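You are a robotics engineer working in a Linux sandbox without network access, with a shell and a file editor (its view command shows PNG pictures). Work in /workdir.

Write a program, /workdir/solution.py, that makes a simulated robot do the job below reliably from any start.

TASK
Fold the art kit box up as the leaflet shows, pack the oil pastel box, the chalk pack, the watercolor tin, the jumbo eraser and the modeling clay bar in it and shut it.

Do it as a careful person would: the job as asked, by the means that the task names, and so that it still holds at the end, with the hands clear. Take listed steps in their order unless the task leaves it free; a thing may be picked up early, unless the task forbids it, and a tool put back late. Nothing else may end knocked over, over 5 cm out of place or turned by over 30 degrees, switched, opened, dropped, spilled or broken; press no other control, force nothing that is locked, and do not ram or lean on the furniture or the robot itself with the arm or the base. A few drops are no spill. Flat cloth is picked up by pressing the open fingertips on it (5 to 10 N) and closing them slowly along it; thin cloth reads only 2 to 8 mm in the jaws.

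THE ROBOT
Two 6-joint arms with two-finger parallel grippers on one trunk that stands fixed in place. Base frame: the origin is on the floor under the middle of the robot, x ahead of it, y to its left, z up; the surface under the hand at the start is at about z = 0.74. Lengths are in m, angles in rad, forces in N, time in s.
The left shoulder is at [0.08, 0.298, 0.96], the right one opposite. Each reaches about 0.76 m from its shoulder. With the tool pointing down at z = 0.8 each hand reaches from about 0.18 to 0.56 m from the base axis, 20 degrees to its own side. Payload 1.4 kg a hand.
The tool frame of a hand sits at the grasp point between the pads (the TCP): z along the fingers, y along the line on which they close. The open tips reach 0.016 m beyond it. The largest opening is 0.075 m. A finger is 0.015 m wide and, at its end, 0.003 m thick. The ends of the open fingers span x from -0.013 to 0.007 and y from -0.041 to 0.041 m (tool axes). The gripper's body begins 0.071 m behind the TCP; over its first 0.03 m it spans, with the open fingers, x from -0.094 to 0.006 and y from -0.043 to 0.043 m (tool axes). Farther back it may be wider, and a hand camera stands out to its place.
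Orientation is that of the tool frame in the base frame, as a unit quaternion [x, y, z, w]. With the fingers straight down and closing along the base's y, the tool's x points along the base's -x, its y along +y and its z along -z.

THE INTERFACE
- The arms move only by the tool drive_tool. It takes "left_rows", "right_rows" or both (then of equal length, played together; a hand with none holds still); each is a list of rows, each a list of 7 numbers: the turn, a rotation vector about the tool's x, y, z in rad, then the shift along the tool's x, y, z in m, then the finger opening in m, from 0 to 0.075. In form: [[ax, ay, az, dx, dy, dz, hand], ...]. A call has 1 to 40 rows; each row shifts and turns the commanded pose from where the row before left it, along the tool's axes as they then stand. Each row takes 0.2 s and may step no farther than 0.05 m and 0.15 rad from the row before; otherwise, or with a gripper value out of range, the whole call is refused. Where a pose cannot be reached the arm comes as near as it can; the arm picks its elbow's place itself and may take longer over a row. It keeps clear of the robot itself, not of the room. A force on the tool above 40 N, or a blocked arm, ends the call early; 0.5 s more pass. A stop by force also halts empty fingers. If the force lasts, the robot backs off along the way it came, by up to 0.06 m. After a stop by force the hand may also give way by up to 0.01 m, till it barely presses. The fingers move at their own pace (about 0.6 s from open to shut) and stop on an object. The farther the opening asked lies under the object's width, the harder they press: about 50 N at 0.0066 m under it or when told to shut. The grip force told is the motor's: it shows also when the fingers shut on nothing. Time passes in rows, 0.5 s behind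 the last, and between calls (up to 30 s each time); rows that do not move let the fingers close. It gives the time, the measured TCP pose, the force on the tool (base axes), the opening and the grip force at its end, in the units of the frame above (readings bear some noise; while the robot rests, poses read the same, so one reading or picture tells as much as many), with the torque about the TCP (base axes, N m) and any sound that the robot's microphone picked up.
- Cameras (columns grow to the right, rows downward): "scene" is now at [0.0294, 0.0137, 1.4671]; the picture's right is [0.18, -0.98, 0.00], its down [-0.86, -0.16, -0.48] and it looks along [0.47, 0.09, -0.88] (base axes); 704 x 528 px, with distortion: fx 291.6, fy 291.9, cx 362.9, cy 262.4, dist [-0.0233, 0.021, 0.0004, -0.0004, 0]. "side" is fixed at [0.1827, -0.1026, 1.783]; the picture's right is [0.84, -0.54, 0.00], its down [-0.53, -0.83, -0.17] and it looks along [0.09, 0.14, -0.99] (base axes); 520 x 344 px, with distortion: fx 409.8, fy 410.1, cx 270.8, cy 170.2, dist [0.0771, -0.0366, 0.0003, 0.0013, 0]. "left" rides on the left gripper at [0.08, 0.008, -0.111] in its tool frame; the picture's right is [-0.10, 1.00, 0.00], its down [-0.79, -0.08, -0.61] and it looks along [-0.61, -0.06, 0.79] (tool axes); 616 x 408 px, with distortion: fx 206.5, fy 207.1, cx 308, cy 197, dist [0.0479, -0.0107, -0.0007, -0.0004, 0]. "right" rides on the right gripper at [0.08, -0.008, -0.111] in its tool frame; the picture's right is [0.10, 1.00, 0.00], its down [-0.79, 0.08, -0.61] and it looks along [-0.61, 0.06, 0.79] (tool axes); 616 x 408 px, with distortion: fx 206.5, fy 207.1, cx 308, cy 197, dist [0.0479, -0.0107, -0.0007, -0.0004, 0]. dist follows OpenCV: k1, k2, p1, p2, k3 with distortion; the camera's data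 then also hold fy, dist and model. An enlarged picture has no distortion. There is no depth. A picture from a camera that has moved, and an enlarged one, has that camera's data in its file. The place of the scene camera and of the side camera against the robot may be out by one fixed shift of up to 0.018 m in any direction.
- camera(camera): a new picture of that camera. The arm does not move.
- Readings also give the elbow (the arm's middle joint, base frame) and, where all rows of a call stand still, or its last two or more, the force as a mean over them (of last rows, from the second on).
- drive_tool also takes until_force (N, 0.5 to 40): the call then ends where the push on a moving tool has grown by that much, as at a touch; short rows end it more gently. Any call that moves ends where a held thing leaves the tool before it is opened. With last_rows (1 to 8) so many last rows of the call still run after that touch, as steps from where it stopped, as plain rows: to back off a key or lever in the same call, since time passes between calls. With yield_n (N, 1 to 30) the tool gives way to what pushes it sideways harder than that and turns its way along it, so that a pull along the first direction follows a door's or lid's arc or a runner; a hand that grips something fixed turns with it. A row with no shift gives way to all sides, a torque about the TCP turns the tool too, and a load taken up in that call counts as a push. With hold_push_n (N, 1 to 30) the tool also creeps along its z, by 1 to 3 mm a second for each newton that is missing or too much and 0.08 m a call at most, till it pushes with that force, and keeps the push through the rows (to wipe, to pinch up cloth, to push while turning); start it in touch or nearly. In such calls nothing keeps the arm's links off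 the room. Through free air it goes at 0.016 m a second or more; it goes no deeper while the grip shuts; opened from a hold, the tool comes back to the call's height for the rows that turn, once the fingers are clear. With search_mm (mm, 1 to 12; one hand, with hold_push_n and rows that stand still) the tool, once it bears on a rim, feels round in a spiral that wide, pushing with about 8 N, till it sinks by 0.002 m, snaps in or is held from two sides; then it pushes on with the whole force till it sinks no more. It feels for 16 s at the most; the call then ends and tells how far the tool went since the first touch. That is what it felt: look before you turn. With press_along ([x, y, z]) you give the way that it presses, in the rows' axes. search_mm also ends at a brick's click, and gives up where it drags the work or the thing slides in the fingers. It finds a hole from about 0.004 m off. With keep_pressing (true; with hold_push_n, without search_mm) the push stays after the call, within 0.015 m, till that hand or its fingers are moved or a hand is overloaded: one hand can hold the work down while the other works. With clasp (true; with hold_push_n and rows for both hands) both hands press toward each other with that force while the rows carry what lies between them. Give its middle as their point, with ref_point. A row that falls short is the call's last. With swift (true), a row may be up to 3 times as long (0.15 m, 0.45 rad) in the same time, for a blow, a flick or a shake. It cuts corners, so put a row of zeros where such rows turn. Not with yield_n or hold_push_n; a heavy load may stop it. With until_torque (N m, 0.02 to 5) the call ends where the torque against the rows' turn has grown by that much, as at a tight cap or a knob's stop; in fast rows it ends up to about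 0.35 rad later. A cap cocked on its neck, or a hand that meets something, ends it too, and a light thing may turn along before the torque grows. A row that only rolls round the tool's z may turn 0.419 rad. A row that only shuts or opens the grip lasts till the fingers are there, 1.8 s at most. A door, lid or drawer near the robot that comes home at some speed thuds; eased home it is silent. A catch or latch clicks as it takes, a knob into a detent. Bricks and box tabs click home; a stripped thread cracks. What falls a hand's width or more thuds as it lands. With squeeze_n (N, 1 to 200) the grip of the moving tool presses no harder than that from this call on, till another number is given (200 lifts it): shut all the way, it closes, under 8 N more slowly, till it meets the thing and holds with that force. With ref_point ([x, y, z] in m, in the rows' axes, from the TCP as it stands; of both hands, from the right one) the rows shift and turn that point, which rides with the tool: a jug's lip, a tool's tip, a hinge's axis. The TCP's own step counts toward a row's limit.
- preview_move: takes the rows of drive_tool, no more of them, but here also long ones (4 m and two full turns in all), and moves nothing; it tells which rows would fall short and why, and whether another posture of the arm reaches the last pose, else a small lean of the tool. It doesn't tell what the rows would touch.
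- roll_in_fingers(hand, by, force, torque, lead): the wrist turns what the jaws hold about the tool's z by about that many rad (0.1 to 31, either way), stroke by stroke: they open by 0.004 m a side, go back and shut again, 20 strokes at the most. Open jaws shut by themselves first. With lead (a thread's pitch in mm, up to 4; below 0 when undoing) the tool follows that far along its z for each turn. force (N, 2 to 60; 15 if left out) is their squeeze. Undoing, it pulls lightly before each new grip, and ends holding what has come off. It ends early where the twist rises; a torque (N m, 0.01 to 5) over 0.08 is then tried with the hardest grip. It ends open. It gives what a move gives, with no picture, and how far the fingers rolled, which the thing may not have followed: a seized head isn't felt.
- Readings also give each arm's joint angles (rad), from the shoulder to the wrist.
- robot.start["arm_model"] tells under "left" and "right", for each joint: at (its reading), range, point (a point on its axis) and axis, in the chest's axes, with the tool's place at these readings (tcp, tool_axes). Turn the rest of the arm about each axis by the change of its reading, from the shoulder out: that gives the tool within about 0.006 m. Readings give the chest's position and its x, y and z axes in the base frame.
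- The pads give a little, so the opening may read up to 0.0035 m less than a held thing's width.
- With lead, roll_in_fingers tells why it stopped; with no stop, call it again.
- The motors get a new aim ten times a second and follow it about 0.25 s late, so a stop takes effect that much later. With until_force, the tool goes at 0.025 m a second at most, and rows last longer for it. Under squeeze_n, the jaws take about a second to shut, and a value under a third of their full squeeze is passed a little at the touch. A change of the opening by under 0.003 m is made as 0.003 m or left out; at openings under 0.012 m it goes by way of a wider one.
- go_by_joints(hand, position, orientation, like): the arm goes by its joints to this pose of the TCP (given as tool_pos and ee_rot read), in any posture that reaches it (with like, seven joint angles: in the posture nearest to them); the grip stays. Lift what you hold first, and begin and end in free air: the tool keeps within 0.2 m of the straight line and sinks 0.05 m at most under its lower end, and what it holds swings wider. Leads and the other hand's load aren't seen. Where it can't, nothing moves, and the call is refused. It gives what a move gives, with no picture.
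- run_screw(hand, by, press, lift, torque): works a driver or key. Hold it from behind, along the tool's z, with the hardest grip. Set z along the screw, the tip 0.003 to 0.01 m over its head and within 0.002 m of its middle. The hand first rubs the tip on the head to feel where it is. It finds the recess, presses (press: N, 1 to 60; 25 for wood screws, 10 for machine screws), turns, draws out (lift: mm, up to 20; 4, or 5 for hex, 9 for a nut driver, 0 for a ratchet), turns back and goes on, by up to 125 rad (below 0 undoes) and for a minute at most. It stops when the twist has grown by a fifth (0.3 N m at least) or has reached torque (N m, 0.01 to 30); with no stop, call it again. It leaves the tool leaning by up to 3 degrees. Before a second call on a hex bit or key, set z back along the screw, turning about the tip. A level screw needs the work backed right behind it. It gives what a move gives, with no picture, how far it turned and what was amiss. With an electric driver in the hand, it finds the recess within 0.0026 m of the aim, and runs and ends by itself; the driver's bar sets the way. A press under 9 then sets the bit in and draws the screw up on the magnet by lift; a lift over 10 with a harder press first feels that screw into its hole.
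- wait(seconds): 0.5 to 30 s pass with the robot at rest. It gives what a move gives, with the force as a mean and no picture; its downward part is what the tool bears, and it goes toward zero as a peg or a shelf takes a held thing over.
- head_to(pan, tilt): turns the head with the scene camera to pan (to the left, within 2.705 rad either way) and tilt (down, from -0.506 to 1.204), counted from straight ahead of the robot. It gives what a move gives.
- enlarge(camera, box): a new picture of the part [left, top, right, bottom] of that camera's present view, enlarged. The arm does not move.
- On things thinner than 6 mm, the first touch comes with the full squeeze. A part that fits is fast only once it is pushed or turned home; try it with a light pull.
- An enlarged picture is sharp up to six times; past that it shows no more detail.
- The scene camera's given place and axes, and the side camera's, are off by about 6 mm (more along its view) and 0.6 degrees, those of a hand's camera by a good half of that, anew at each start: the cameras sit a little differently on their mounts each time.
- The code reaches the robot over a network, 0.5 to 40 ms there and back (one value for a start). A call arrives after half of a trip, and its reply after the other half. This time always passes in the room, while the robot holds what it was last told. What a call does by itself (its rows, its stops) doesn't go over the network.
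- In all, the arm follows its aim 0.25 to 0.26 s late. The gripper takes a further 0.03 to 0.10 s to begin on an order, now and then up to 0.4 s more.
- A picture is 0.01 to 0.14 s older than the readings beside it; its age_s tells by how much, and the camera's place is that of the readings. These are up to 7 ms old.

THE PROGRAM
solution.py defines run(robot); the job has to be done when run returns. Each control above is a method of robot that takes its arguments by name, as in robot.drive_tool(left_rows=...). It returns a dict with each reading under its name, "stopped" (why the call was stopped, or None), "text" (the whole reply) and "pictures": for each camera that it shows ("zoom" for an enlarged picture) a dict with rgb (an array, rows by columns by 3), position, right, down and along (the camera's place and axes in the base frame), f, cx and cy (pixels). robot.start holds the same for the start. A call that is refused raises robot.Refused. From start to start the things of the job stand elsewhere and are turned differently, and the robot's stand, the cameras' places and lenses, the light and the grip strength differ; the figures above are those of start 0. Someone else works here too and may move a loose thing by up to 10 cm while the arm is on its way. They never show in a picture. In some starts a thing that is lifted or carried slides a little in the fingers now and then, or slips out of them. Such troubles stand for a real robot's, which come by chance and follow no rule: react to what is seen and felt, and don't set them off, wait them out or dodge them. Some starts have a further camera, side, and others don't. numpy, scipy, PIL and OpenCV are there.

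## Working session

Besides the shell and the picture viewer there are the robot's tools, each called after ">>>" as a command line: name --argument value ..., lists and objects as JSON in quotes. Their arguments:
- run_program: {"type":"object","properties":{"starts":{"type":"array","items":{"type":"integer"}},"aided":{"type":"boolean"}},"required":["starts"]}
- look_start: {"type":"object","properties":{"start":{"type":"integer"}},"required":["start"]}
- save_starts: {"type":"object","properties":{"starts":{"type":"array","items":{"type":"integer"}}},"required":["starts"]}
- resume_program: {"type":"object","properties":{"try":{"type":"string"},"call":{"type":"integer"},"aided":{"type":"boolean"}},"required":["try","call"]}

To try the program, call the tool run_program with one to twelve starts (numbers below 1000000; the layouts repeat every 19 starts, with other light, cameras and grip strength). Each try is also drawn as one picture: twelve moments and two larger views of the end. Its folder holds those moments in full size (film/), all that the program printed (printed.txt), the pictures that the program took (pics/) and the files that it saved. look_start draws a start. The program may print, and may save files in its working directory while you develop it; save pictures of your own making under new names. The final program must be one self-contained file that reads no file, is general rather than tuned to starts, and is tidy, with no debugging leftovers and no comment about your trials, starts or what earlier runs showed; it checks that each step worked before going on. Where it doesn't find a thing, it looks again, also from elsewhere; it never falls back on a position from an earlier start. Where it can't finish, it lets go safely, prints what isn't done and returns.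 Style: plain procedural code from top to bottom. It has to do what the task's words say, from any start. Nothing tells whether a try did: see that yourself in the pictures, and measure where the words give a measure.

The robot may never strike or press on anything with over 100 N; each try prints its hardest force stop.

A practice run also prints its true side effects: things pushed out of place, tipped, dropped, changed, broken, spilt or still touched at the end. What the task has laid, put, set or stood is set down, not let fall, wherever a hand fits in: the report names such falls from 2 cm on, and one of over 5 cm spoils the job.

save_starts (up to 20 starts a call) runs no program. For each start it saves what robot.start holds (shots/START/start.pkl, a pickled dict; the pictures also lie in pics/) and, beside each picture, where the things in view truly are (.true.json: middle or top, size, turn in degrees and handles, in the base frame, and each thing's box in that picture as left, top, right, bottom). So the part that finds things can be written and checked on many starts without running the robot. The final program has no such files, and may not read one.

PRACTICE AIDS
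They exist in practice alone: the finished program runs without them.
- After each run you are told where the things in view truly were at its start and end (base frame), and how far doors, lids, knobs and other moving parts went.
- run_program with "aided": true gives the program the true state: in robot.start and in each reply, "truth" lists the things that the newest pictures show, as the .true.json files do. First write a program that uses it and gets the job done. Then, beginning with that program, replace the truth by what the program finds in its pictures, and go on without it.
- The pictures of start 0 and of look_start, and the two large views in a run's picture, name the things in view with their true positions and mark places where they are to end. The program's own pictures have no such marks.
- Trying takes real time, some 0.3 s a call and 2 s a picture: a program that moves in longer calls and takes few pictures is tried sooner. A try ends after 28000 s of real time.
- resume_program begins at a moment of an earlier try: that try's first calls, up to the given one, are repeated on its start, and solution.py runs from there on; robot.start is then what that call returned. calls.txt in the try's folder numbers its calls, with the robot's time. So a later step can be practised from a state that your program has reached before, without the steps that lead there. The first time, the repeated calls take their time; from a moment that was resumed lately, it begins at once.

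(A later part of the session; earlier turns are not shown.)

```bash
cd /workdir; cat src/a_arm.py src/b_box.py src/c_move.py
```

```text
import re

import numpy as np
from scipy.spatial import cKDTree
from scipy.spatial.distance import cdist
from scipy.spatial.transform import Rotation

# ---------------------------------------------------------------- the arms

HANDS = ('left', 'right')
OTHER = {'left': 'right', 'right': 'left'}
SIGN = {'left': np.array([-1, 1, 1, 1, -1, -1.]), 'right': np.ones(6)}
ROOT = {'left': np.array([0.06, 0.3, 0.96]), 'right': np.array([0.06, -0.3, 0.96])}
LOW = np.array([-2.583, -1.536, 0.035, -1.536, 0.035, -2.059])
HIGH = np.array([3.019, 2.059, 3.054, 1.536, 3.107, 2.059])
WRIST_TO_TCP = np.array([0.044, 0, 0.1663])
STIFFNESS = np.array([80, 80, 80, 10, 10.5, 10])            # of the joints' drives, N m / rad
FLEX = np.radians([0.05, 0.05, 0.06, 0.4, 0.4, 0.4])        # give beyond the encoders, rad / N m
LAG = np.radians([0.32, 0.8, 0.55, 0.45, 0.45, 0.42])       # by which friction holds a joint back
TIP = np.array([0.001, 0, 0.016])                           # end of the shut fingers, tool axes
U, V, Z = np.eye(3)

# Balls that fill an arm: link (0 tool, 1 wrist, 2 forearm, 3 upper arm), middle and radius in mm, and
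# 1 if there is a mirrored twin, 2 if both ride on the fingers.
BALLS = np.array([
    (0, 4, 4, 14, 5, 2), (0, 3, 2, -15, 6, 2), (0, 6, 6, -35, 9, 2), (0, -33, -1, -32, 11, 2),
    (0, -99, 7, -65, 6, 2), (0, 8, 19, -59, 5, 2), (0, -91, 44, -70, 7, 1), (0, -45, 51, -70, 10, 1),
    (0, 0, 46, -67, 5, 1), (0, -44, 0, -100, 26, 0), (0, -46, 0, -159, 36, 0), (0, 92, 0, -122, 17, 0),
    (0, 52, 0, -113, 15, 0), (1, -2, 0, 14, 53, 0), (1, 14, 0, 68, 29, 0), (1, -74, 0, 85, 30, 0),
    (1, -68, 0, 53, 36, 0), (1, -84, 19, 79, 18, 1), (1, -40, 17, 99, 18, 1), (1, -39, 14, 23, 22, 1),
    (2, -68, 18, 228, 35, 1), (2, -58, 0, 180, 40, 0), (2, -60, 0, 120, 37, 0), (2, -58, 0, 60, 40, 0),
    (2, -40, 0, 5, 48, 0), (2, -2, 0, 6, 66, 0), (3, 0, 0, 170, 48, 0), (3, 0, 0, 90, 48, 0)], float)
MIRROR = np.r_[np.ones(len(BALLS)), -np.ones((BALLS[:, 5] > 0).sum())]
BALLS = np.r_[BALLS, BALLS[BALLS[:, 5] > 0]]
RADII = BALLS[:, 4] / 1000


def turn(axis, angle):
    """Rotation matrices about a coordinate axis (0, 1 or 2)."""
    c, s = np.cos(angle), np.sin(angle)
    i, j = (axis + 1) % 3, (axis + 2) % 3
    R = np.zeros(np.shape(angle) + (3, 3))
    R[..., axis, axis] = 1
    R[..., i, i] = R[..., j, j] = c
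    R[..., i, j], R[..., j, i] = -s, s
    return R


def pose(R, p):
    T = np.zeros(np.shape(R)[:-2] + (4, 4))
    T[..., :3, :3], T[..., :3, 3], T[..., 3, 3] = R, p, 1
    return T


def carry(T, p):
    """Points p, given in the frame T, in the frame that T is given in."""
    return (T[..., :3, :3] @ np.asarray(p, float)[..., None])[..., 0] + T[..., :3, 3]


def unit(v):
    return np.asarray(v, float) / np.linalg.norm(v, axis=-1, keepdims=True)


def swing(degrees, start, toward=Z):
    """The direction `start`, turned by so many degrees toward another, square to it."""
    a = np.radians(degrees)
    return np.cos(a) * np.asarray(start, float) + np.sin(a) * np.asarray(toward, float)


def heading(degrees):
    return swing(degrees, U, V)


def axes(z, x):
    """Tool axes with the fingers along z and x as near to the given one as can be."""
    z = unit(z)
    y = unit(np.cross(z, x))
    return np.stack([np.cross(y, z), y, np.broadcast_to(z, y.shape)], -1)


def chain(hand, q):
    """For joint angles q: a point on each joint's axis, the axes, and the tool's pose."""
    a = q * SIGN[hand]
    R1 = turn(2, a[..., 0])
    R2 = R1 @ turn(1, a[..., 1])
    R3 = R2 @ turn(1, a[..., 2])
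    R4 = R3 @ turn(1, a[..., 3])
    R5 = R4 @ turn(0, SIGN[hand][4] * (q[..., 4] - np.pi / 2))
    R6 = R5 @ turn(2, a[..., 5])
    shoulder = ROOT[hand] + R1 @ [0.02, 0, 0]
    elbow = shoulder + R2 @ [0, 0, 0.264]
    bend = elbow + R3 @ [-0.06, 0, 0.245]
    wrist = bend + R4 @ [0, 0, 0.074]
    points = np.stack([ROOT[hand] + 0 * wrist, shoulder, elbow, bend, wrist, wrist], -2)
    lines = np.stack([R1[..., 2], R1[..., 1], R1[..., 1], R1[..., 1], R4[..., 0], R5[..., 2]], -2)
    return points, lines * SIGN[hand][:, None], pose(R6, wrist + R6 @ WRIST_TO_TCP)


def tool_at(hand, q):
    return chain(hand, q)[2]


def joints_for(hand, T):
    """Joint angles, elbow up, for tool poses T; the arm is straight where it cannot reach."""
    R = T[..., :3, :3]
    w = T[..., :3, 3] - R @ WRIST_TO_TCP - ROOT[hand]
    yaw = np.arctan2(w[..., 1], w[..., 0])
    M = turn(2, -yaw) @ R
    pitch = np.arctan2(M[..., 0, 2], M[..., 2, 2]) % (2 * np.pi)
    r = np.hypot(w[..., 0], w[..., 1]) - 0.02 - 0.074 * np.sin(pitch)
    z = w[..., 2] - 0.074 * np.cos(pitch)
    upper, fore = 0.264, np.hypot(0.245, 0.06)
    b = np.arccos(np.clip((r * r + z * z - upper ** 2 - fore ** 2) / (2 * upper * fore), -1, 1))
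    q2 = np.arctan2(r, z) - np.arctan2(fore * np.sin(b), upper + fore * np.cos(b))
    q3 = b + np.arctan2(0.06, 0.245)
    q = np.stack([yaw, q2, q3, pitch - q2 - q3, -np.arcsin(np.clip(M[..., 1, 2], -1, 1)),
                  np.arctan2(M[..., 1, 0], M[..., 1, 1])], -1)
    return q * SIGN[hand] + [0, 0, 0, 0, np.pi / 2, 0]


def margin(q):
    """How far (rad) the joints are from their limits and from a straight arm."""
    return np.minimum(np.minimum(q - LOW, HIGH - q).min(-1), (q[..., 2] - 0.39) / 2)


def weight_torques(hand, q):
    points, lines, T = chain(hand, q)
    middles = np.stack([(points[..., k, :] + points[..., k + 1, :]) / 2 for k in (1, 2, 3, 4)]
                       + [carry(T, [-0.044, 0, -0.09])], -2)
    masses = np.array([1.24, 0.85, 0.46, 0.35, 0.65]) * (np.arange(6)[:, None] <= np.arange(1, 6))
    moments = np.cross(middles[..., None, :, :] - points[..., None, :], -9.81 * Z)
    return np.einsum('jk,...jki,...ji->...j', masses, moments, lines)


def push_torques(hand, q, at, load):
    """Joint torques for a force at the tool point `at` and a moment (six numbers)."""
    points, lines, T = chain(hand, q)
    arms = np.cross(lines, carry(T, at)[..., None, :] - points)
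    return (np.concatenate([arms, lines], -1) * load[..., None, :]).sum(-1)


def balls(hand, q, opening):
    """Middles of the balls that fill the arm."""
    points, _, T = chain(hand, q)
    R1, pitch = turn(2, SIGN[hand][0] * q[..., 0]), np.cumsum(q[..., 1:4], -1)
    links = np.stack([T] + [pose(R1 @ turn(1, pitch[..., k - 1]), points[..., k, :]) for k in (3, 2, 1)], -3)
    c = np.broadcast_to(BALLS[:, 1:4] / 1000, q.shape[:-1] + (len(BALLS), 3)).copy()
    c[..., 1] = (c[..., 1] + (BALLS[:, 5] == 2) * np.asarray(opening)[..., None] / 2) * MIRROR
    return carry(links[..., BALLS[:, 0].astype(int), :, :], c)


def trunk_gap(c):
    """Room between an arm's balls and the robot's own stand."""
    dx, dz = c[..., 0] - 0.165, c[..., 2] - 0.872
    return (np.where((dx > 0) & (dz > 0), np.hypot(dx, dz), np.maximum(dx, dz)) - RADII).min(-1)


def arm_gap(a, b):
    """Room between each arm posture in a and all of the other arm's postures in b."""
    d = cdist(a.reshape(-1, 3), b.reshape(-1, 3)) - np.tile(RADII, len(b))
    return (d.min(1).reshape(len(a), -1) - RADII).min(1) + 0.008


# ---------------------------------------------------------------- the box
# Box frame: origin under the middle of the floor, u along the front wall and away from the robot,
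# v toward the front wall, z up. Lengths in this frame are in mm.

CARD = 3.0
SIDE_U, FRONT_V, EAR_V, WALL = 111.2, 91.6, 88.2, 53.1


def mirrored(half):
    return half + [(-u, v) for u, v in half[::-1]]


def blank():
    """Panels of the flat blank: name -> (parent, point on the crease, way out from it, outline)."""
    panels = {
        'floor': (None, (0, 0), U, mirrored([(111.2, -91.6), (111.2, 91.6)])),
        'front': ('floor', (0, 91.6), V, mirrored([(112, 91.6), (112, 144.7)])),
        'top': ('front', (0, 144.7), V, mirrored([(108.5, 144.7), (108.5, 151.1)])),
        'inner': ('top', (0, 151.1), V, mirrored([(108.3, 151.1), (105.5, 201.3), (78, 201.3), (76.5, 204.3),
                                                  (45.5, 204.3), (44, 201.3)])),
        'back': ('floor', (0, -91.6), -V, mirrored([(111, -144.8), (111, -91.6)])),
        'lid': ('back', (0, -144.8), -V, mirrored([(107, -317.5), (107, -144.8)])),
        'flap': ('lid', (0, -317.5), -V, mirrored([(90.3, -361.7), (102, -317.5)]))}
    for side, s in (('far', 1), ('near', -1)):
        wall = [(111.2, -88.2), (163.8, -88.2), (163.8, 88.2), (111.2, 88.2)]
        wing = [(107, -310), (151.5, -293), (151.5, -200), (139, -177), (127, -161), (117, -154), (107, -151)]
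        ear = [(114.5, 88.2), (162.3, 88.2), (162.3, 127), (152, 147.5), (114.5, 147.5)]
        panels[side] = ('floor', (s * 111.2, 0), s * U, [(s * u, v) for u, v in wall])
        panels[side + ' wing'] = ('lid', (s * 107, 0), s * U, [(s * u, v) for u, v in wing])
        for end, e in (('front', 1), ('back', -1)):
            panels[f'{side} {end}'] = (side, (0, e * 88.2), e * V, [(s * u, e * v) for u, v in ear])
    return panels


PANELS = blank()


def panel_frames(angles):
    """For crease angles in degrees: where each panel has gone from the flat blank, in the box frame."""
    frames = {}
    for name, (parent, point, out, _) in PANELS.items():
        R = Rotation.from_rotvec(np.radians(angles.get(name, 0)) * np.cross(out, Z)).as_matrix()
        hinge = np.array([*point, CARD / 2])
        frames[name] = frames[parent] @ pose(R, hinge - R @ hinge) if parent else np.eye(4)
    return frames


def inside(outline, points):
    a = np.array(outline, float)
    b = np.roll(a, -1, 0)
    u, v = points[..., :1], points[..., 1:2]
    spans = (a[:, 1] > v) != (b[:, 1] > v)
    cut = a[:, 0] + (v - a[:, 1]) * (b[:, 0] - a[:, 0]) / (b[:, 1] - a[:, 1] + 1e-9)
    return (spans & (u < cut)).sum(-1) % 2 == 1


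def panel_points(name, step=8):
    a = np.array(PANELS[name][3], float)
    grid = np.mgrid[a[:, 0].min() + 1:a[:, 0].max():step, a[:, 1].min() + 1:a[:, 1].max():step].reshape(2, -1).T
    rim = [np.linspace(p, q, int(np.linalg.norm(q - p) / step) + 2) for p, q in zip(a, np.roll(a, -1, 0))]
    flat = np.concatenate([grid[inside(a, grid)], *rim])
    return np.c_[flat, np.full(len(flat), CARD / 2)]


PANEL_POINTS = {name: panel_points(name) for name in PANELS}


# ---------------------------------------------------------------- moving
# A stop on a hand's way is a dict: the tool's true pose T, the opening w, and the force f that
# the tool point `at` is to exert there. The soft joints are told so much beyond it as that takes.

class Trouble(Exception):
    """A step did not go as it should."""


S = {}      # what is known: the robot, its last readings and commands, the box, the calibration


def stop(point, R, w=0, force=(0, 0, 0), finger=0, other=(0, 0, 0)):
    """The fingertip at a point (box frame); finger: +1 or -1 for the pad of one finger, 0 for the middle.
    `other` is the force that the other finger exerts."""
    at = TIP + finger * w / 2000 * V
    T = pose(R, np.asarray(point, float) / 1000 - R @ at)
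    load = np.array([np.add(force, other), np.cross(-finger * w / 1000 * R[:, 1], other)])
    return dict(T=S['box'] @ T, w=w / 1000, f=(load @ S['box'][:3, :3].T).ravel(), at=at)


def stacked(path):
    return {k: np.array([p[k] for p in path]) for k in ('T', 'w', 'f', 'at')}


def joint_error(hand, q):
    """By how much the joints truly stand beyond their readings."""
    return S['offset'][hand] + S['sag'][hand] * weight_torques(hand, q)


def joints_told(hand, p):
    q = joints_for(hand, p['T'])
    return q - joint_error(hand, q) + push_torques(hand, q, p['at'], p['f']) * (1 / STIFFNESS + FLEX)


def read_pose(hand):
    r = S['reading']
    return pose(Rotation.from_quat(r[hand + '_ee_rot']).as_matrix(), r[hand + '_tool_pos'])


def true_pose(hand):
    """Where the tool truly is, by the readings, the calibration and the load on the joints."""
    q = joints_for(hand, read_pose(hand))
    load = (joints_for(hand, S['told'][hand]) - q - LAG * S['slip'][hand]) * STIFFNESS
    return tool_at(hand, q + joint_error(hand, q) - FLEX * load)


def in_box(points):
    return carry(np.linalg.inv(S['box']), points) * 1000


def in_room(points):
    return carry(S['box'], np.asarray(points, float) / 1000)


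def fingertip(hand):
    return in_box(carry(true_pose(hand), S['aim'][hand]['at']))


def start_from_reading(hand):
    S['told'][hand] = read_pose(hand)
    S['slip'][hand] = np.zeros(6)
    w = S['aim'][hand]['w'] if hand in S['aim'] else min(S['reading'][hand + '_gripper_width'], 0.075)
    S['aim'][hand] = dict(T=true_pose(hand), w=w, f=np.zeros(6), at=TIP)


def call(name, **arguments):
    reply = getattr(S['robot'], name)(**arguments)
    if 'left_tool_pos' in reply:
        S['reading'] = reply
    return reply


def distance(A, B):
    return np.linalg.norm(A[:3, 3] - B[:3, 3]), Rotation.from_matrix(A[:3, :3].T @ B[:3, :3]).magnitude()


def between(A, B, t):
    spin = Rotation.from_matrix(A[:3, :3].T @ B[:3, :3]).as_rotvec()
    return pose(A[:3, :3] @ Rotation.from_rotvec(t * spin).as_matrix(), A[:3, 3] + t * (B[:3, 3] - A[:3, 3]))


def blend(a, b, t):
    p = {k: a[k] + (b[k] - a[k]) * t for k in ('w', 'f', 'at')}
    p['T'] = between(a['T'], b['T'], t)
    p['T'][:3, 3] += (1 - t) * carry(a['T'], a['at']) + t * carry(b['T'], b['at']) - carry(p['T'], p['at'])
    return p


def rows_for(poses, openings, start):
    steps = np.linalg.inv(np.array([start] + poses[:-1])) @ np.array(poses)
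    spins = Rotation.from_matrix(steps[:, :3, :3]).as_rotvec()
    return np.c_[spins, steps[:, :3, 3], np.clip(openings, 0, 0.075)].tolist()


def play(states, holding, options):
    """Drive through these states (hand -> told pose, aim, friction) in rows of the allowed size."""
    rows, before = [], S['told']
    for state in states:
        splits = int(max(max(np.array(distance(before[h], state[h][0])) / [0.0495, 0.149]) for h in state)) + 1
        rows += [{h: (between(before[h], told, k / splits), aim, slip) for h, (told, aim, slip) in state.items()}
                 for k in range(1, splits + 1)]
        before = {h: state[h][0] for h in state}
    for first in range(0, len(rows), 40):
        part = rows[first:first + 40]
        arguments = {h + '_rows': rows_for([row[h][0] for row in part], [row[h][1]['w'] for row in part],
                                           S['told'][h]) for h in part[0]}
        answer = S['robot'].preview_move(**arguments)['text']
        if 'fall short' in answer:
            raise Trouble('no way for the arms: ' + answer[:200])
        stopped = call('drive_tool', **arguments, **options)['stopped']
        done = re.search(r'row (\d+)', stopped or '')
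        done = min(int(done[1]), len(part)) if done else len(part)
        for h in part[0]:
            S['told'][h], S['aim'][h], S['slip'][h] = part[done - 1][h]
        if stopped:
            idle = {h: (S['told'][h], S['aim'][h], S['slip'][h]) for h in HANDS}
            for h in HANDS:
                start_from_reading(h)
            if holding or 'left the tool' not in stopped:
                raise Trouble(stopped)
            return play([idle | row for row in rows[first + done:]] or [idle], holding, options)


def go(paths, step=30, rest=0, holding=False, **options):
    """Play the hands' paths (hand -> list of stops) together, so many mm a row at most."""
    aim, slip = ({h: S[k][h] for h in paths} for k in ('aim', 'slip'))
    states = []
    for i in range(max(len(path) for path in paths.values())):
        begin, end = dict(aim), {h: path[min(i, len(path) - 1)] for h, path in paths.items()}
        parts = max(np.ceil(max(np.array([*distance(begin[h]['T'], end[h]['T']),
                                          np.linalg.norm(begin[h]['f'] - end[h]['f'])])
                                / [step / 1000, 0.125, 3])) for h in paths)
        for t in np.arange(1, max(parts, 1) + 1) / max(parts, 1):
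            states.append({})
            for h in paths:
                p = blend(begin[h], end[h], t)
                moved = joints_for(h, p['T']) - joints_for(h, aim[h]['T'])
                aim[h], slip[h] = p, np.clip(slip[h] + moved / 0.002, -1, 1)
                q = joints_told(h, p) + LAG * slip[h]
                if min(margin(q), margin(joints_for(h, p['T']))) < 0.005:
                    raise Trouble(f'the {h} hand cannot reach')
                states[-1][h] = tool_at(h, q), p, slip[h]
    play(states + states[-1:] * rest, holding, options)


def move(hand, *path, **options):
    go({hand: path}, **options)


def raised(p, mm, w=None):
    """The same stop, higher and with no push."""
    return dict(p, T=pose(np.eye(3), mm / 1000 * Z) @ p['T'], f=np.zeros(6), w=p['w'] if w is None else w / 1000)


def parked(hand, w=0):
    s = 1 if hand == 'left' else -1
    R = axes(swing(10, -Z, heading(s * 35)), -heading(s * 35))
    return dict(T=pose(R, [0.28, s * 0.46, 0.90]), w=w / 1000, f=np.zeros(6), at=TIP)


def aloft(hand, p, height):
    """The stop raised to this height at least, as near to that as the joints allow."""
    p = raised(p, 1000 * max(height - carry(p['T'], TIP)[2], 0))
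    q = np.clip(joints_for(hand, p['T']), LOW + [0.1, 0.1, 0.5, 0.1, 0.1, 0.05], HIGH - [0.1, 0.1, 0.1, 0.1, 0.1, 0.05])
    return dict(p, T=tool_at(hand, q))


def flight(hand, start, goal, height, count):
    """Up to a safe height, across by the joints, and down to the goal."""
    up, over = aloft(hand, start, height), aloft(hand, goal, height)
    q = np.linspace(joints_for(hand, up['T']), joints_for(hand, over['T']), count + 1)[1:]
    return [up] + [aloft(hand, dict(over, T=T), height) for T in tool_at(hand, q)] + [goal]


def least_gap(starts, paths):
    """Least room between the arms while they play these paths together."""
    count, c = max(len(path) for path in paths.values()), {}
    for h in HANDS:
        path = [starts[h]] + paths.get(h, [])
        p = stacked(path + path[-1:] * (count + 1 - len(path)))
        q = joints_told(h, p)
        c[h] = balls(h, np.linspace(q[:-1], q[1:], 4)[1:], np.maximum(p['w'][:-1], p['w'][1:]))
    apart = np.linalg.norm(c['left'][..., None, :] - c['right'][..., None, :, :], axis=-1)
    return (apart - RADII - RADII[:, None]).min() + 0.008


def travel(goals):
    """Take hands (hand -> stop) through free air: together if there is room, else one after the other."""
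    height = in_room([0, 0, max(120, 45 + max(carry(frame, PANEL_POINTS[name])[:, 2].max()
                                              for name, frame in panel_frames(S['angles']).items()))])[2]
    orders = [[goals]]
    for h in goals:
        mine, others = {h: goals[h]}, {k: goals[k] for k in goals if k != h}
        orders += [[mine, others], [{h: parked(h)}, others, mine]]
    rated = []
    for order in orders:
        now, legs, gap = dict(S['aim']), [], 1
        for leg in filter(None, order):
            turns = max(np.abs(joints_for(h, now[h]['T']) - joints_for(h, leg[h]['T'])).max() for h in leg)
            legs.append({h: flight(h, now[h], leg[h], height, int(turns / 0.1) + 1) for h in leg})
            gap = min(gap, least_gap(now, legs[-1]))
            now.update(leg)
        rated.append((min(gap, 0.02) - 0.001 * len(legs), legs))
    for paths in max(rated, key=lambda way: way[0])[1]:
        go(paths, step=45)


# ---------------------------------------------------------------- choosing postures

def box_cloud(*states, leave=('floor',)):
    """The panels that stand off the table, in each of these sets of crease angles, for distance queries."""
    points = [carry(frame, PANEL_POINTS[name]) for angles in states
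              for name, frame in panel_frames(angles).items() if name not in leave]
    points = np.concatenate(points)
    return cKDTree(in_room(np.r_[points[points[:, 2] > 8], [[0, 0, 2000]]]))


def room_along(hand, path):
    """Least joint margin and gap to the stand on a path, and the arm's balls as it is and as it is told."""
    p = stacked(path)
    q = np.array([joints_for(hand, p['T']), joints_told(hand, p)])
    c = balls(hand, q, p['w'])
    return margin(q).min(), trunk_gap(c).min(), c


def holds(hand, spots, force, cloud):
    """Ways to press the shut fingers on one of these spots (u, v, z, cost), the best first."""
    tilts = [-Z] + [swing(t, -Z, heading(a)) for t in (8, 16, 24, 32, 40) for a in range(0, 360, 30)]
    R = np.array([axes(z, heading(a)) for z in tilts for a in range(0, 360, 20)])
    R, spot = np.tile(R, (len(spots), 1, 1)), np.repeat(np.array(spots, float), len(R), 0)
    p = dict(T=S['box'] @ pose(R, spot[:, :3] / 1000 - R @ TIP), f=np.r_[S['box'][:3, :3] @ force, 0, 0, 0], at=TIP)
    q = np.array([joints_for(hand, p['T']), joints_told(hand, p)])
    room = margin(q).min(0)
    beyond = np.linalg.norm(np.diff(tool_at(hand, q)[..., :3, 3], axis=0)[0], axis=1)
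    cost = spot[:, 3] + 10 * beyond + 5 * np.maximum(0.25 - room, 0)
    good = np.flatnonzero((room > 0.1) & (beyond < 0.1))
    good = good[np.argsort(cost[good])]
    c = balls(hand, q[:, good], 0)
    over_table = (c[0, :, :, 2] - RADII)[:, BALLS[:, 3] != 14].min(1) - S['box'][2, 3]
    off_box = (cloud.query(c[0], distance_upper_bound=0.1)[0] - RADII).min(1)
    free = (trunk_gap(c).min(0) > 0.02) & (over_table > 0.015) & (off_box > 0.012)
    return dict(R=R[good[free]], spot=spot[good[free], :3], cost=cost[good[free]], balls=c[:, free])


def reachable(ways):
    """Those of the ways (cost, hand, stops by stage) that the arm can go, the best first, with the arm's balls."""
    rated = []
    for cost, hand, stops in ways:
        room, gap, c = room_along(hand, [p for stage in stops.values() for p in stage])
        if room > 0.03 and gap > 0.008:
            rated.append((cost + 10 * max(0.15 - room, 0) + 100 * max(0.02 - gap, 0), hand, stops, c))
    if not rated:
        raise Trouble('no posture found')
    return sorted(rated, key=lambda way: way[0])


def choose(ways, spots, force, cloud):
    """Of these ways the best one, with a hold of the other hand that keeps clear."""
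    best, options = (np.inf,), {}
    for cost, hand, tag, c in reachable(ways)[:40]:
        if hand not in options:
            options[hand] = holds(OTHER[hand], spots, force, cloud)
        hold = options[hand]
        for first in range(0, min(len(hold['cost']), 3000), 300):
            part = slice(first, first + 300)
            if cost + hold['cost'][first] > best[0]:
                break
            gap = np.minimum(arm_gap(hold['balls'][0, part], c[0]), arm_gap(hold['balls'][1, part], c[1]))
            total = cost + hold['cost'][part] + 100 * np.maximum(0.022 - gap, 0) + 1e3 * (gap < 0.01)
            k = total.argmin()
            if total[k] < best[0]:
                best = (total[k], hand, tag, hold['spot'][first + k], hold['R'][first + k], gap[k])
    if best[0] > 1e3:
        raise Trouble('no posture found')
    return best
```

```bash
cd /workdir; cat src/e_fold.py
```

```text
# ---------------------------------------------------------------- folding

def pad(point, out, along, lean, slant, yaw=0, w=75, force=(0, 0, 0), other=(0, 0, 0)):
    """The pad of the finger on the side `out` at a point. The tool's x lies about along `along`;
    the wrist leans by `lean` toward `out` and by `slant` toward `along`."""
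    out, along = swing(yaw, out, along), swing(yaw, along, -out)
    down = swing(slant, -Z, -along)
    R = axes(swing(lean, down, -out), swing(slant, along, -Z))
    return stop(point, R, w, force, np.sign(R[:, 1] @ out), other)


def press_on(hand, spot, R, force):
    """Set the shut fingers gently on a spot and lean on it."""
    spot = spot + S['floor'][hand] * Z
    move(hand, *[stop(spot + z * Z, R) for z in (9, 6.5, 4, 1.5, -1)], stop(spot, R, force=force))
    return lambda f: stop(spot, R, force=f)


def stroke(ways, spots, force, step=30, sweeps=()):
    """Of these ways (cost, hand, stops) take the best, while the other hand holds the box on one of the spots."""
    cost, hand, stops, spot, R, gap = choose(ways, spots, force, box_cloud(*[S['angles'] | a for a in ({}, *sweeps)]))
    print('plan', round(cost, 2), hand, ints(in_box(carry(stops['near'][0]['T'], TIP))), (S['box'][:3, :3].T @ stops['near'][0]['T'][:3, [0, 2]]).T.round(2).tolist(), spot, R[:, [0, 2]].T.round(2).tolist(), round(gap, 3))
    holder = OTHER[hand]
    travel({hand: stops['near'][0], holder: stop(spot + 12 * Z, R)})
    hold = press_on(holder, spot, R, force * Z)
    if 'land' in stops:
        move(hand, *stops['land'], step=3)
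    go({hand: stops['push'], holder: [hold(force * Z), hold(force)]}, step); st('push')
    for part in np.array_split(stops['fold'], S.get('parts', 1)):
        move(hand, *part, step=step); st('fold')
        if S.get('spy'): S['spy'](hand, holder)
    for _ in range(S.get('dwell', 0) // 10): call('wait', seconds=10)
    if S.get('dwell'): st('dwell')
    if 'seat' in stops:
        for p in stops['seat']:
            move(hand, p, step=8, rest=3); st('seat')
    go({hand: stops['leave'], holder: [hold(force * [0.5, 0.5, 1]), hold(force * Z)]})
    move(holder, hold(0 * Z), raised(hold(0 * Z), 10)); st('off')


def lift_ways(out, hinge, length, places, radial, tangential, top):
    """Ways to catch the edge of a flat panel with the tip of a pad and bend it up by `top` degrees."""
    def stops(hand, along, place, slant):
        def at(angle, force=(0, 0, 0), off=0, up=0):
            point = (hinge + off) * out + place * np.cross(Z, out) + length * swing(angle, out)
            return pad(point + (up + S['floor'][hand]) * Z, out, along, 6, slant, 12 * np.sign(slant), 75, force)

        def pushing(angle, share=1):
            return at(angle, share * (min(0.2 + angle / 18, 1) * tangential * swing(angle + 90, out)
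                                      - radial * swing(angle, out)))

        return dict(near=[at(0, off=9, up=12)], land=[at(0, off=9, up=-1.5)],
                    push=[at(0, -2 * Z, off=3, up=-1), at(0, -2 * Z - radial * out, up=-1)],
                    fold=[pushing(a) for a in np.linspace(0, top, 8)[1:]],
                    leave=[pushing(0.7 * top, 0.4), at(top / 2), at(top / 2, off=10)])

    return [(abs(slant - 4) / 25 + abs(place) / 100, hand, stops(hand, s * np.cross(Z, out), place, slant))
            for hand in HANDS for s in (1, -1) for place in places for slant in (8, 15, -8)]


def side_stops(hand, out, along, v, slant, now):
    """A pad catches the edge of a side wall, which stands at `now` degrees, and presses it nearly flat on the floor."""
    edge = 52.6
    height = edge * np.sin(np.radians(now))
    depth = min(height, 12)

    def at(angle, force=(0, 0, 0), off=0, up=0, w=75):
        radius = edge - (depth + 2) * (angle > 90)
        point = (SIDE_U + off) * out + v * V + radius * swing(angle, out) - depth * (angle <= 90) * Z
        return pad(point + (up + S['floor'][hand]) * Z, out, along, 6, slant, 12 * np.sign(slant), w, force)

    def pushing(angle, radial, tangential):
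        force = tangential * swing(angle + 90, out) - radial * swing(angle, out)
        return at(angle, force, up=2 * (angle > 90), w=np.interp(angle, [75, 120], [75, 34]))

    down = 2 * Z * (height <= depth)
    return dict(near=[at(now, off=9, up=12)], land=[at(now, off=9, up=-1.5)],
                push=[at(now, -down, off=3, up=-1), at(now, -down / 2 - 5 * out, up=-1)],
                fold=[pushing(a, np.clip(5 / np.tan(np.radians(a)), 1.5, 8), min(1 + (a - now) / 4, 5.3))
                      for a in np.r_[now + 8:124:12]]
                + [pushing(133, 2, 6.5), pushing(141, 3, 11), pushing(149, 3, 15)] + [pushing(156, 3, 17)] * 8,
                leave=[pushing(135, 1, 5), pushing(110, 0, 2), at(80, w=40), at(80, off=12, up=5, w=40)])


def floor_spots(out, depths, widths=(-30, 0, 30)):
    """Spots on the box's floor, so far toward `out`; the farther, the better."""
    return [(*(d * out + w * np.cross(Z, out) + CARD * Z), (max(depths) - d) / 200 + abs(w) / 100)
            for d in depths for w in widths]


def fold_side(side):
    out, now = U if side == 'far' else -U, S['angles'][side]
    if now < 5:
        stroke(lift_ways(out, SIDE_U, 52.6, (-35, 0, 35), 9.5, 5.5, 42), floor_spots(out, (-20, 5, 30)), 5.5 * out - 18 * Z)
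    else:
        stroke([(abs(slant - 4) / 25 + abs(v) / 100, hand, side_stops(hand, out, along, v, slant, now))
                for hand in HANDS for along in (V, -V) for v in (-35, 0, 35) for slant in (8, 16, 24, -8, -16)],
               floor_spots(out, (-70, -45, -20)), 3 * out - 14 * Z)


def ear_stops(out, end, along, lean, slant, roll):
    """The outer finger sweeps the ear in, the inner one takes over, and both pinch it against its wall."""
    R = axes(swing(lean, swing(slant, -Z, -along), -out), swing(roll, swing(slant, along, -Z), out))
    middle = 103 + 12 * np.tan(np.radians(lean))
    lead = 5 + 20 * np.tan(np.radians(45 - slant)) if along @ end > 0 else 6

    def at(u, v, z, w, push=0, angle=0):
        return stop(u * out + (v + lead) * end + z * Z, R, w, push * swing(angle, -out, -end))

    return dict(near=[at(126, 126, 65, 70)], push=[at(126, 126, 20, 70), at(100, 128, 18, 60)],
                fold=[at(84, 130, 18, 56, 1), at(68, 126, 18, 46, 1.2, 25), at(56, 112, 20, 38, 1.2, 55),
                      at(50, 82, 24, 38, 1.2, 90), at(54, 112, 24, 42), at(62, 140, 24, 50), at(118, 140, 26, 66),
                      at(116, 116, 28, 70, 1, 60), at(113, 92, 32, 72, 1.5, 80),
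                      at(112, 75, 32, 68, 1.5, 90), at(middle, 58, 31, 55, 1.2, 90),
                      at(middle, 48, 30, 35, 0.6, 90)] + [at(middle, 48, 30, 17)] * 3,
                leave=[at(middle, 58, 30, 55), at(111, 80, 32, 70), at(112, 102, 34, 72), at(112, 106, 78, 72)])


def fold_ear(side, which):
    out, end = U if side == 'far' else -U, V if which == 'front' else -V
    stroke([(max(5 - lean, 0) / 10 + max(lean - 5, 0) / 20 + abs(roll) / 25 + abs(tilt - (30 if s > 0 else 10)) / 20, hand,
             ear_stops(out, end, s * end, lean, s * tilt, roll))
            for hand in HANDS for s in (1, -1) for lean in (0, -8, 8, -16, 16) for tilt in (25, 15, 35, 5, -5)
            for roll in (0, -15, 15)],
           [(*(u * out + v * end + CARD * Z), np.hypot(u, v) / 150) for u in (-50, 0) for v in (-50, -10)], -12 * Z, 15)


def inner_wall(u, front, top, inner, radius):
    """A point on the inner wall, so far from its crease."""
    return (u * U + FRONT_V * V + CARD / 2 * Z + WALL * swing(front, V) + 6.4 * swing(front + top, V)
            + radius * swing(front + top + inner, V))


def crease_stops(hand, along, u, slant):
    """A pad on the edge of the inner wall buckles the crease at the top of the front wall, which stays low."""
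    now = [S['angles'][name] for name in ('front', 'top', 'inner')]
    height = inner_wall(u, *now, 50.2)[2] - CARD / 2
    depth = min(height, 12)

    def at(front, top, inner, force=(0, 0), off=0, up=0):
        past = front + top + inner > 90
        point = inner_wall(u, front, top, inner, 50.2 - depth * past) - (depth + CARD / 2) * (not past) * Z
        return pad(point + off * V + (up + S['floor'][hand]) * Z, V, along, 4, slant, 12 * np.sign(slant), 75, [0, *force])

    down = -2 * (height <= depth)
    folds = [(14, 8, 7, (-5, 1.5)), (22, 13, 12, (-7, -0.5)), (25, 28, 13, (-7, -2)), (26, 45, 13, (-5.5, -2)),
             (27, 62, 12, (-4.5, -1.5)), (27, 82, 11, (-4.2, -2)), (24, 98, 11, (-3.8, -3.2)),
             (20, 110, 11, (-3.3, -4.3))]
    return dict(near=[at(*now, off=9, up=12)], land=[at(*now, off=9, up=-1.5)],
                push=[at(*now, (0, down), 3, -1), at(*now, (-4, down / 2), 0, -1)],
                fold=[at(*fold) for fold in folds if sum(fold[:3]) > sum(now) + 5],
                leave=[at(18, 75, 8, (-2, 0)), at(10, 48, 2, off=8), at(10, 48, 2, off=12, up=25)])


def raise_stops(hand, along, u, slant):
    """A pad against the creased top of the front wall stands that wall up."""
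    now = [S['angles'][name] for name in ('front', 'top', 'inner')]
    outside = max(inner_wall(u, *now, r)[1] for r in (0, 53)) + 10

    def at(v, z, force=(0, 0, 0)):
        return pad([u, v, z + S['floor'][hand]], V, along, 5, slant, 0, 75, force)

    def pushing(angle, inward):
        _, v, z = inner_wall(u, angle, 0, 0, -6.4)
        return at(v + 1.5 + 15 / np.tan(np.radians(angle)) * (angle > 85), max(z - 17, 3), max(2 - angle / 30, 0) * Z - inward * V)

    first = max(now[0] + 8, 22)
    low = max(WALL * np.sin(np.radians(first)) - 15.5, 3)
    return dict(near=[at(outside, 45)], push=[at(outside, low), at(outside - 15, low, -V)],
                fold=[pushing(first, 5), pushing(first, 9), pushing(first, 9)]
                + [pushing(a, np.interp(a, [40, 70], [9, 6.5])) for a in np.linspace(first, 82, 7)[1:]],
                leave=[pushing(62, 3), pushing(45, 0), at(146, 40), at(150, 100)])


def roll_stops(hand, along, u, slant):
    """The outer finger stands the front wall up and backs it; the inner one takes the inner wall over and down."""
    def at(v, z, lean, w, push=0, other=(0, 0), down=0):
        return pad([u, v, z + S['floor'][hand]], V, along, lean, slant, 0, w, [0, -push, -down], [0, *other])

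    free = at(105, 27, 0, 34)
    return dict(near=[at(180, 58, 50, 54)], push=[at(180, 33, 50, 54), at(164, 33, 50, 54)],
                fold=[at(135, 32, 50, 54, 0, (-1.5, -0.3)), at(110, 31, 50, 54, 0, (-2, -1.5)),
                      at(93, 29, 51, 54, 5, (-1.5, -1.5)), at(93, 29, 41, 53, 4, (-0.5, -4)),
                      at(93, 28, 31, 52, 2.5, (0, -6.5)), at(93, 27, 18, 47, 3, (3, -8.5)),
                      at(93, 26, 3, 38, 7, (5, -8)), at(100, 25, -14, 34, 9, (7.5, -7)),
                      at(99, 25, -14, 22, 9, (8, -7)), at(94, 25, -12, 8, 1, down=8), at(94, 25, -12, 8, 1, down=8)],
                seat=[at(97, 25, -17, 12, 1, down=10), at(100, 26, -21, 15, 1, down=12), at(103, 27, -25, 18, 1, down=14), at(105, 27, -25, 22, 1, down=14), at(106, 27, -25, 26, 1, down=8)],
                leave=[at(107, 27, -15, 32), free, raised(free, 55), raised(free, 90)])


def fold_front():
    if S['angles']['front'] + S['angles']['top'] / 2 < 3:
        stroke(lift_ways(V, FRONT_V, 109.7, (-25, 0, 25), 6, 3, 42), floor_spots(V, (-20, 5, 30)), 3 * V - 18 * Z)
    elif S['angles']['top'] < 25:
        stroke([(abs(slant - 4) / 25 + abs(u) / 60, hand, crease_stops(hand, along, u, slant))
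                for hand in HANDS for along in (U, -U) for u in (-25, 0, 25) for slant in (8, 16, -8, -16)],
               floor_spots(V, (-50, -25, 0)), 3.5 * V - 18 * Z, 15)
    elif S['angles']['front'] < 30:
        stroke([(abs(slant) / 20 + abs(u) / 60, hand, raise_stops(hand, along, u, slant))
                for hand in HANDS for along in (U, -U) for u in (-25, 0, 25) for slant in (0, 10, -10, 20, -20)],
               floor_spots(V, (-60, -40, -20)), 3 * V - 18 * Z, 15)
    else:
        stroke([(abs(slant) / 20 + abs(u) / 60, hand, roll_stops(hand, along, u, slant))
                for hand in HANDS for along in (U, -U) for u in (-25, 0, 25) for slant in (0, 10, -10, 20, -20)],
               floor_spots(V, (-65, -45)), 2 * V - 18 * Z, 15)


def on_panel(name, point, **angles):
    """Where a point (u, v) of the flat blank has gone, with these creases at other angles than now."""
    return carry(panel_frames(S['angles'] | angles)[name], [*point, CARD / 2])


def lid_stops(hand, along, u, slant, lean):
    """A pad goes under the edge of the lid's flap and stands the back wall up, and the lid with it."""
    def at(back, lid, force=0, off=0, depth=28):
        angle = back + lid
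        leaning = np.interp(angle, [20, 90], [lean, 15])
        edge = on_panel('flap', (u, -361.7), back=back, lid=lid)
        point = edge - depth * swing(max(angle, 90 - leaning), -V) - (1.5 + off) * swing(leaning, V)
        point[2] = max(point[2], 10) + S['floor'][hand]
        return pad(point, -V, along, leaning, slant, 0, np.interp(back, [60, 85], [75, 45]), force * swing(angle + 90, -V))

    back, lid = S['angles']['back'], S['angles']['lid']
    return dict(near=[at(back, lid, off=22, depth=-20)], push=[at(back, lid, off=22), at(back, lid, off=5)],
                fold=[at(b, max(lid + 4, 16), 1.2) for b in np.linspace(back + 8, 91, 9)],
                leave=[at(80, lid + 4, 0.8), at(60, lid, 0.3), at(48, lid, off=15), at(48, lid, off=15, depth=-25)])


def behind_lid(u, back, lid, along_lid, off=0):
    """A point behind the lid's outer face, so far from its hinge."""
    return on_panel('lid', (u, -144.8 - along_lid), back=back, lid=lid) - (1.5 + off) * swing(back + lid + 90, -V)


def back_stops(hand, along, u, slant, lean):
    """The shut fingers push the lid upright, go down behind it and press the back wall home."""
    def at(point, leaning=lean, push=0):
        return pad(point + S['floor'][hand] * Z, -V, along, leaning, slant, 0, 0, push * V)

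    now = S['angles']['back'], S['angles']['lid']
    return dict(near=[at(behind_lid(u, *now, 240, 30))], push=[at(behind_lid(u, *now, 195, 30)), at(behind_lid(u, *now, 190, 10))],
                fold=[at(behind_lid(u, b, a, d), push=0.6) for b, a, d in ((38, 37, 190), (48, 48, 185), (52, 44, 140), (54, 42, 95))]
                + [at(np.array([u, v, z]), a, f) for v, z, a, f in ((-132, 80, 33, 1), (-135, 30, 25, 1), (-115, 33, 35, 3),
                                                                  (-100, 38, lean, 5.5))] + [at(np.array([u, -93, 40]), push=8.5)] * 25,
                leave=[at(np.array([u, v, z]), push=f) for v, z, f in ((-110, 36, 4), (-150, 36, 0), (-200, 60, 0), (-240, 130, 0))])


def carry_box(x, y, degrees):
    """Take the box by a side wall and slide it to this place."""
    goal = pose(turn(2, np.radians(degrees)), [x, y, S['box'][2, 3]])
    shifts = [between(S['box'], goal, t) @ np.linalg.inv(S['box']) for t in np.linspace(0, 1, 6)]

    def stops(hand, side, along, v, slant):
        grip = stop([side * SIDE_U, v, 30 + S['floor'][hand]], axes(swing(slant, -Z, -along), swing(slant, along, -Z)))
        way = [dict(grip, T=shift @ grip['T']) for shift in shifts]
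        return dict(near=[raised(grip, 45, 40)], take=[raised(grip, 0, 40)] + [grip] * 4, slide=way,
                    leave=[raised(way[-1], 0, 30)] * 3 + [raised(way[-1], 45, 30)])

    _, hand, way, _ = reachable([(abs(slant - 10) / 20 + abs(v) / 40, hand, stops(hand, side, along, v, slant))
                                 for hand in HANDS for side in (1, -1) for along in (V, -V) for v in (-20, 0, 20)
                                 for slant in (-10, 0, 10, 20, 30)])[0]
    print('plan carry', hand, ints(in_box(carry(way['near'][0]['T'], TIP))))
    travel({hand: way['near'][0], OTHER[hand]: parked(OTHER[hand])})
    move(hand, *way['take']); st('take')
    move(hand, *way['slide'], *way['leave'], step=15); st('left')
    S['box'] = goal


def fold_back():
    spots = floor_spots(-V, (-55, -35, -10, 20))
    if S['angles']['back'] + S['angles']['lid'] < 8:
        stroke(lift_ways(-V, FRONT_V, 270, (-40, 0, 40), 4, 1.3, 36), spots, -2 * V - 16 * Z)
    elif S['angles']['back'] > 15:
        stroke([(abs(slant) / 20 + abs(u) / 60 + abs(45 - lean) / 10, hand, back_stops(hand, along, u, slant, lean))
                for hand in HANDS for along in (U, -U) for u in (-30, 0, 30) for slant in (0, 12, -12, 24, -24)
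                for lean in (45, 38)], spots, -3 * V - 20 * Z, sweeps=[dict(back=91, lid=a) for a in (0, 22)])
    else:
        stroke([(abs(slant) / 20 + abs(u) / 100 + (50 - lean) / 20, hand, lid_stops(hand, along, u, slant, lean))
                for hand in HANDS for along in (U, -U) for u in (-40, 0, 40) for slant in (0, 12, -12, 24, -24)
                for lean in (50, 40, 30)], spots, -1.5 * V - 16 * Z, sweeps=[dict(back=91, lid=a) for a in (0, 16)])


def lid_axes(**angles):
    """The direction from the lid's hinge to its flap, and the normal of its inner face."""
    frame = panel_frames(S['angles'] | angles)['lid']
    return -frame[:3, 1], frame[:3, 2]


def wing_bend_stops(side, tilt, facing, first, last):
    """The jaws take a wing by its top corner and turn it about its crease."""
    out, (up, inward) = U if side == 'far' else -U, lid_axes()
    root = on_panel('lid', (107 * out[0], -276 + tilt / 4))

    def at(tool, wing, w, back=0):
        along = swing(tool, out, inward)
        R = axes(-swing(tilt, up, along), facing * swing(tilt, along, -up))
        return stop(root + (27 - tilt / 15) * swing(wing, out, inward) - back * R[:, 2], R, w)

    now = S['angles'][side + ' wing']
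    first = max(first, now)
    return dict(near=[at(first, now, 50, 50)], push=[at(first, now, 50), at(first, now, 50)],
                fold=[at(first, (first + now) / 2, 20)] + [at(first, first, 0)] * 3
                + [at(a, a, 0) for a in np.linspace(first, last, 9)[1:]] + [at(last, last, 0)] * 10,
                leave=[at(a, a, 0) for a in np.linspace(last, 70, 4)] + [at(70, 70, 36)] * 2 + [at(70, 70, 36, 55)])


def wing_press_stops(side, tilt, facing):
    """One finger goes behind the lid; the other pushes the wing over and presses it flat against the lid."""
    out, (up, inward) = U if side == 'far' else -U, lid_axes()
    root = on_panel('lid', (107 * out[0], -279 + tilt / 4))
    R = axes(-swing(tilt, up, out), facing * swing(tilt, out, -up))

    def at(beyond, over, w, push=0, lift=0):
        return stop(root + (beyond + 6) * out + over * inward + lift * up, R, w, -push * out, np.sign(R[:, 1] @ inward))

    return dict(near=[at(38, 30, 52, lift=45)], push=[at(38, 30, 52), at(20, 30, 52)],
                fold=[at(0, 32, 46, 2.8), at(-14, 30, 36, 5.5), at(-24, 24, 26, 5), at(-28, 12, 12, 2)] + [at(-28, 5, 0)] * 15,
                leave=[at(-26, 25, 30), at(-10, 48, 60), at(10, 55, 70), at(25, 55, 70, lift=45)])


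def flap_stops(along, u, slant, lean):
    """The jaws take the flap and turn it about its crease, while the lid leans back by a further `lean`."""
    def at(flap, w, back=0):
        give = lean * min(flap / 60, 1) / 2
        angles = dict(back=S['angles']['back'] - give, lid=S['angles']['lid'] - give, flap=flap)
        frame = panel_frames(S['angles'] | angles)['flap']
        R = axes(swing(slant, frame[:3, 1], -along), swing(slant, along, frame[:3, 1]))
        return stop(on_panel('flap', (u, -338), **angles) - back * R[:, 2], R, w)

    return dict(near=[at(0, 60, 50)], push=[at(0, 60), at(0, 60)],
                fold=[at(0, 0)] * 4 + [at(a, 0) for a in np.linspace(0, 85, 7)[1:]],
                leave=[at(60, 0), at(40, 0), at(40, 40), at(40, 40), at(40, 40, 50)])


def wing_ways(side):
    if S['angles'][side + ' wing'] < 55:
        return [(first / 60 + (130 - last) / 20, hand, wing_bend_stops(side, tilt, facing, first, last))
                for hand in HANDS for tilt, facing in ((0, -1), (15, -1), (30, -1), (45, 1), (60, 1))
                for first in (0, 20, 40) for last in (130, 120)]
    return [(0, hand, wing_press_stops(side, tilt, facing))
            for hand in HANDS for tilt, facing in ((0, -1), (15, -1), (30, -1), (35, 1), (45, 1), (60, 1))]


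def flap_ways():
    return [(abs(slant) / 20 + abs(u) / 80 + lean / 40, hand, flap_stops(along, u, slant, lean))
            for hand in HANDS for along in (U, -U) for u in (-50, 0, 50) for slant in (0, 20, -20) for lean in (0, 20, 35)]


def fold_wing(side):
    out = U if side == 'far' else -U
    stroke(wing_ways(side), floor_spots(-V, (-10, 20, 50), (-50, 0, 50)), 2 * out * (S['angles'][side + ' wing'] >= 55) - 20 * Z, 20)


def fold_flap():
    stroke(flap_ways(), floor_spots(-V, (-50, -20, 10), (-50, 0, 50)), -12 * Z, 20)


def shut_stops(hand, along, u, slant):
    """The upper finger bears on the lid near its hinge, which keeps the back wall up; the lower one ends behind that wall."""
    def at(back, lid, along_lid, push=0, off=0, lean=45, backing=0):
        point = behind_lid(u, back, lid, along_lid, off + 3) + S['floor'][hand] * Z
        return pad(point, V, along, -lean, slant, 0, 52, push * swing(back + lid + 90, -V), backing * V)

    back, lid = S['angles']['back'], S['angles']['lid']
    return dict(near=[at(back, lid, 235, off=25)], push=[at(back, lid, 175, off=25), at(back, lid, 170, off=5)],
                fold=[at(b, a, d, f) for b, a, d, f in ((30, 35, 165, 0.4), (48, 47, 160, 0.6), (52, 44, 100, 0.8), (58, 42, 40, 2),
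                                                        (74, 44, 40, 3), (90, 48, 40, 4.2), (90, 58, 40, 5))] + [at(90, 68, 40, 5.5, lean=40)],
                back=[at(90, 78, 40, 4, lean=37, backing=7)], down=[at(90, 90, 40, 8, lean=25)],
                leave=[at(90, 90, 40, 0, lean=25), at(90, 90, 40, off=50, lean=25)])


def tuck_stops(hand, along, u, slant):
    """A fingertip backs the front wall, then pushes the flap in behind it and presses the lid down."""
    def at(point, force=(0, 0, 0), lean=48):
        return pad(np.add(point, S['floor'][hand] * Z), V, along, lean, slant, 0, 0, force)

    def on_flap(lid, flap, push=0, off=0):
        outward = -swing(180 + lid + flap, -V)
        point = on_panel('flap', (u, -317.5 - 28), back=90, lid=lid, flap=flap) + (3 + off) * outward
        return at(point, -push * outward)

    now = S['angles']['flap']
    return dict(near=[at([u, 115, 70])], back=[at([u, 115, 35]), at([u, 97, 35]), at([u, 95, 35], -1.5 * V)],
                over=[at([u, 140, 45]), at([u, 165, 100]), at([u, 150, 165]), on_flap(62, now, off=15)],
                fold=[on_flap(66, now + 3, 1), on_flap(68, 60, 3.5), on_flap(70, 80, 6), on_flap(72, 105, 9), on_flap(79, 110, 9.5)],
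                off=[on_flap(80, 100, 4), at([u, 105, 72]), at([u, 105, 115], lean=30), at([u, 65, 115], lean=20)],
                press=[at([u, 65, 85], lean=20), at([u, 65, 60], -4 * Z, 20), at([u, 65, 56], -12 * Z, 20)],
                leave=[at([u, 65, 58], lean=20), at([u, 65, 120], lean=20)])


def shut():
    options = [(abs(slant) / 20 + abs(u) / 40, along, u, slant) for along in (U, -U) for u in (-20, 0, 20) for slant in (0, 12, -12, 24, -24)]
    right, left = (reachable([(cost, hand, stops(hand, *rest)) for cost, *rest in options])[0][2]
                   for hand, stops in (('right', shut_stops), ('left', tuck_stops)))
    for w in (right, left): print('plan', ints(in_box(carry(w['fold'][0]['T'], TIP))), (S['box'][:3, :3].T @ w['fold'][0]['T'][:3, [0, 2]]).T.round(2).tolist())
    travel({'right': right['near'][0], 'left': left['near'][0]})
    go({'right': right['push'], 'left': left['back']}, 15); st('push')
    for part in (right['fold'][:4], right['fold'][4:6], right['fold'][6:7], right['fold'][7:]):
        move('right', *part, step=15, rest=2); st('lid')
    zoom('scene', (0, 0, 60), 0.22)
    move('left', *left['over']); st('over')
    hold = right['fold'][-1]
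    for k, p in enumerate(left['fold']):
        go({'left': [p], 'right': [blend(hold, right['back'][0], (k + 1) / len(left['fold']))]}, 8, rest=2); st('tuck')
    zoom('scene', (0, 0, 60), 0.22)
    go({'left': left['off'], 'right': right['down']}, 12); st('off')
    move('left', *left['press'], step=5, rest=5); st('press')
    go({'left': left['leave'], 'right': right['leave']}, 15); st('leave')
```

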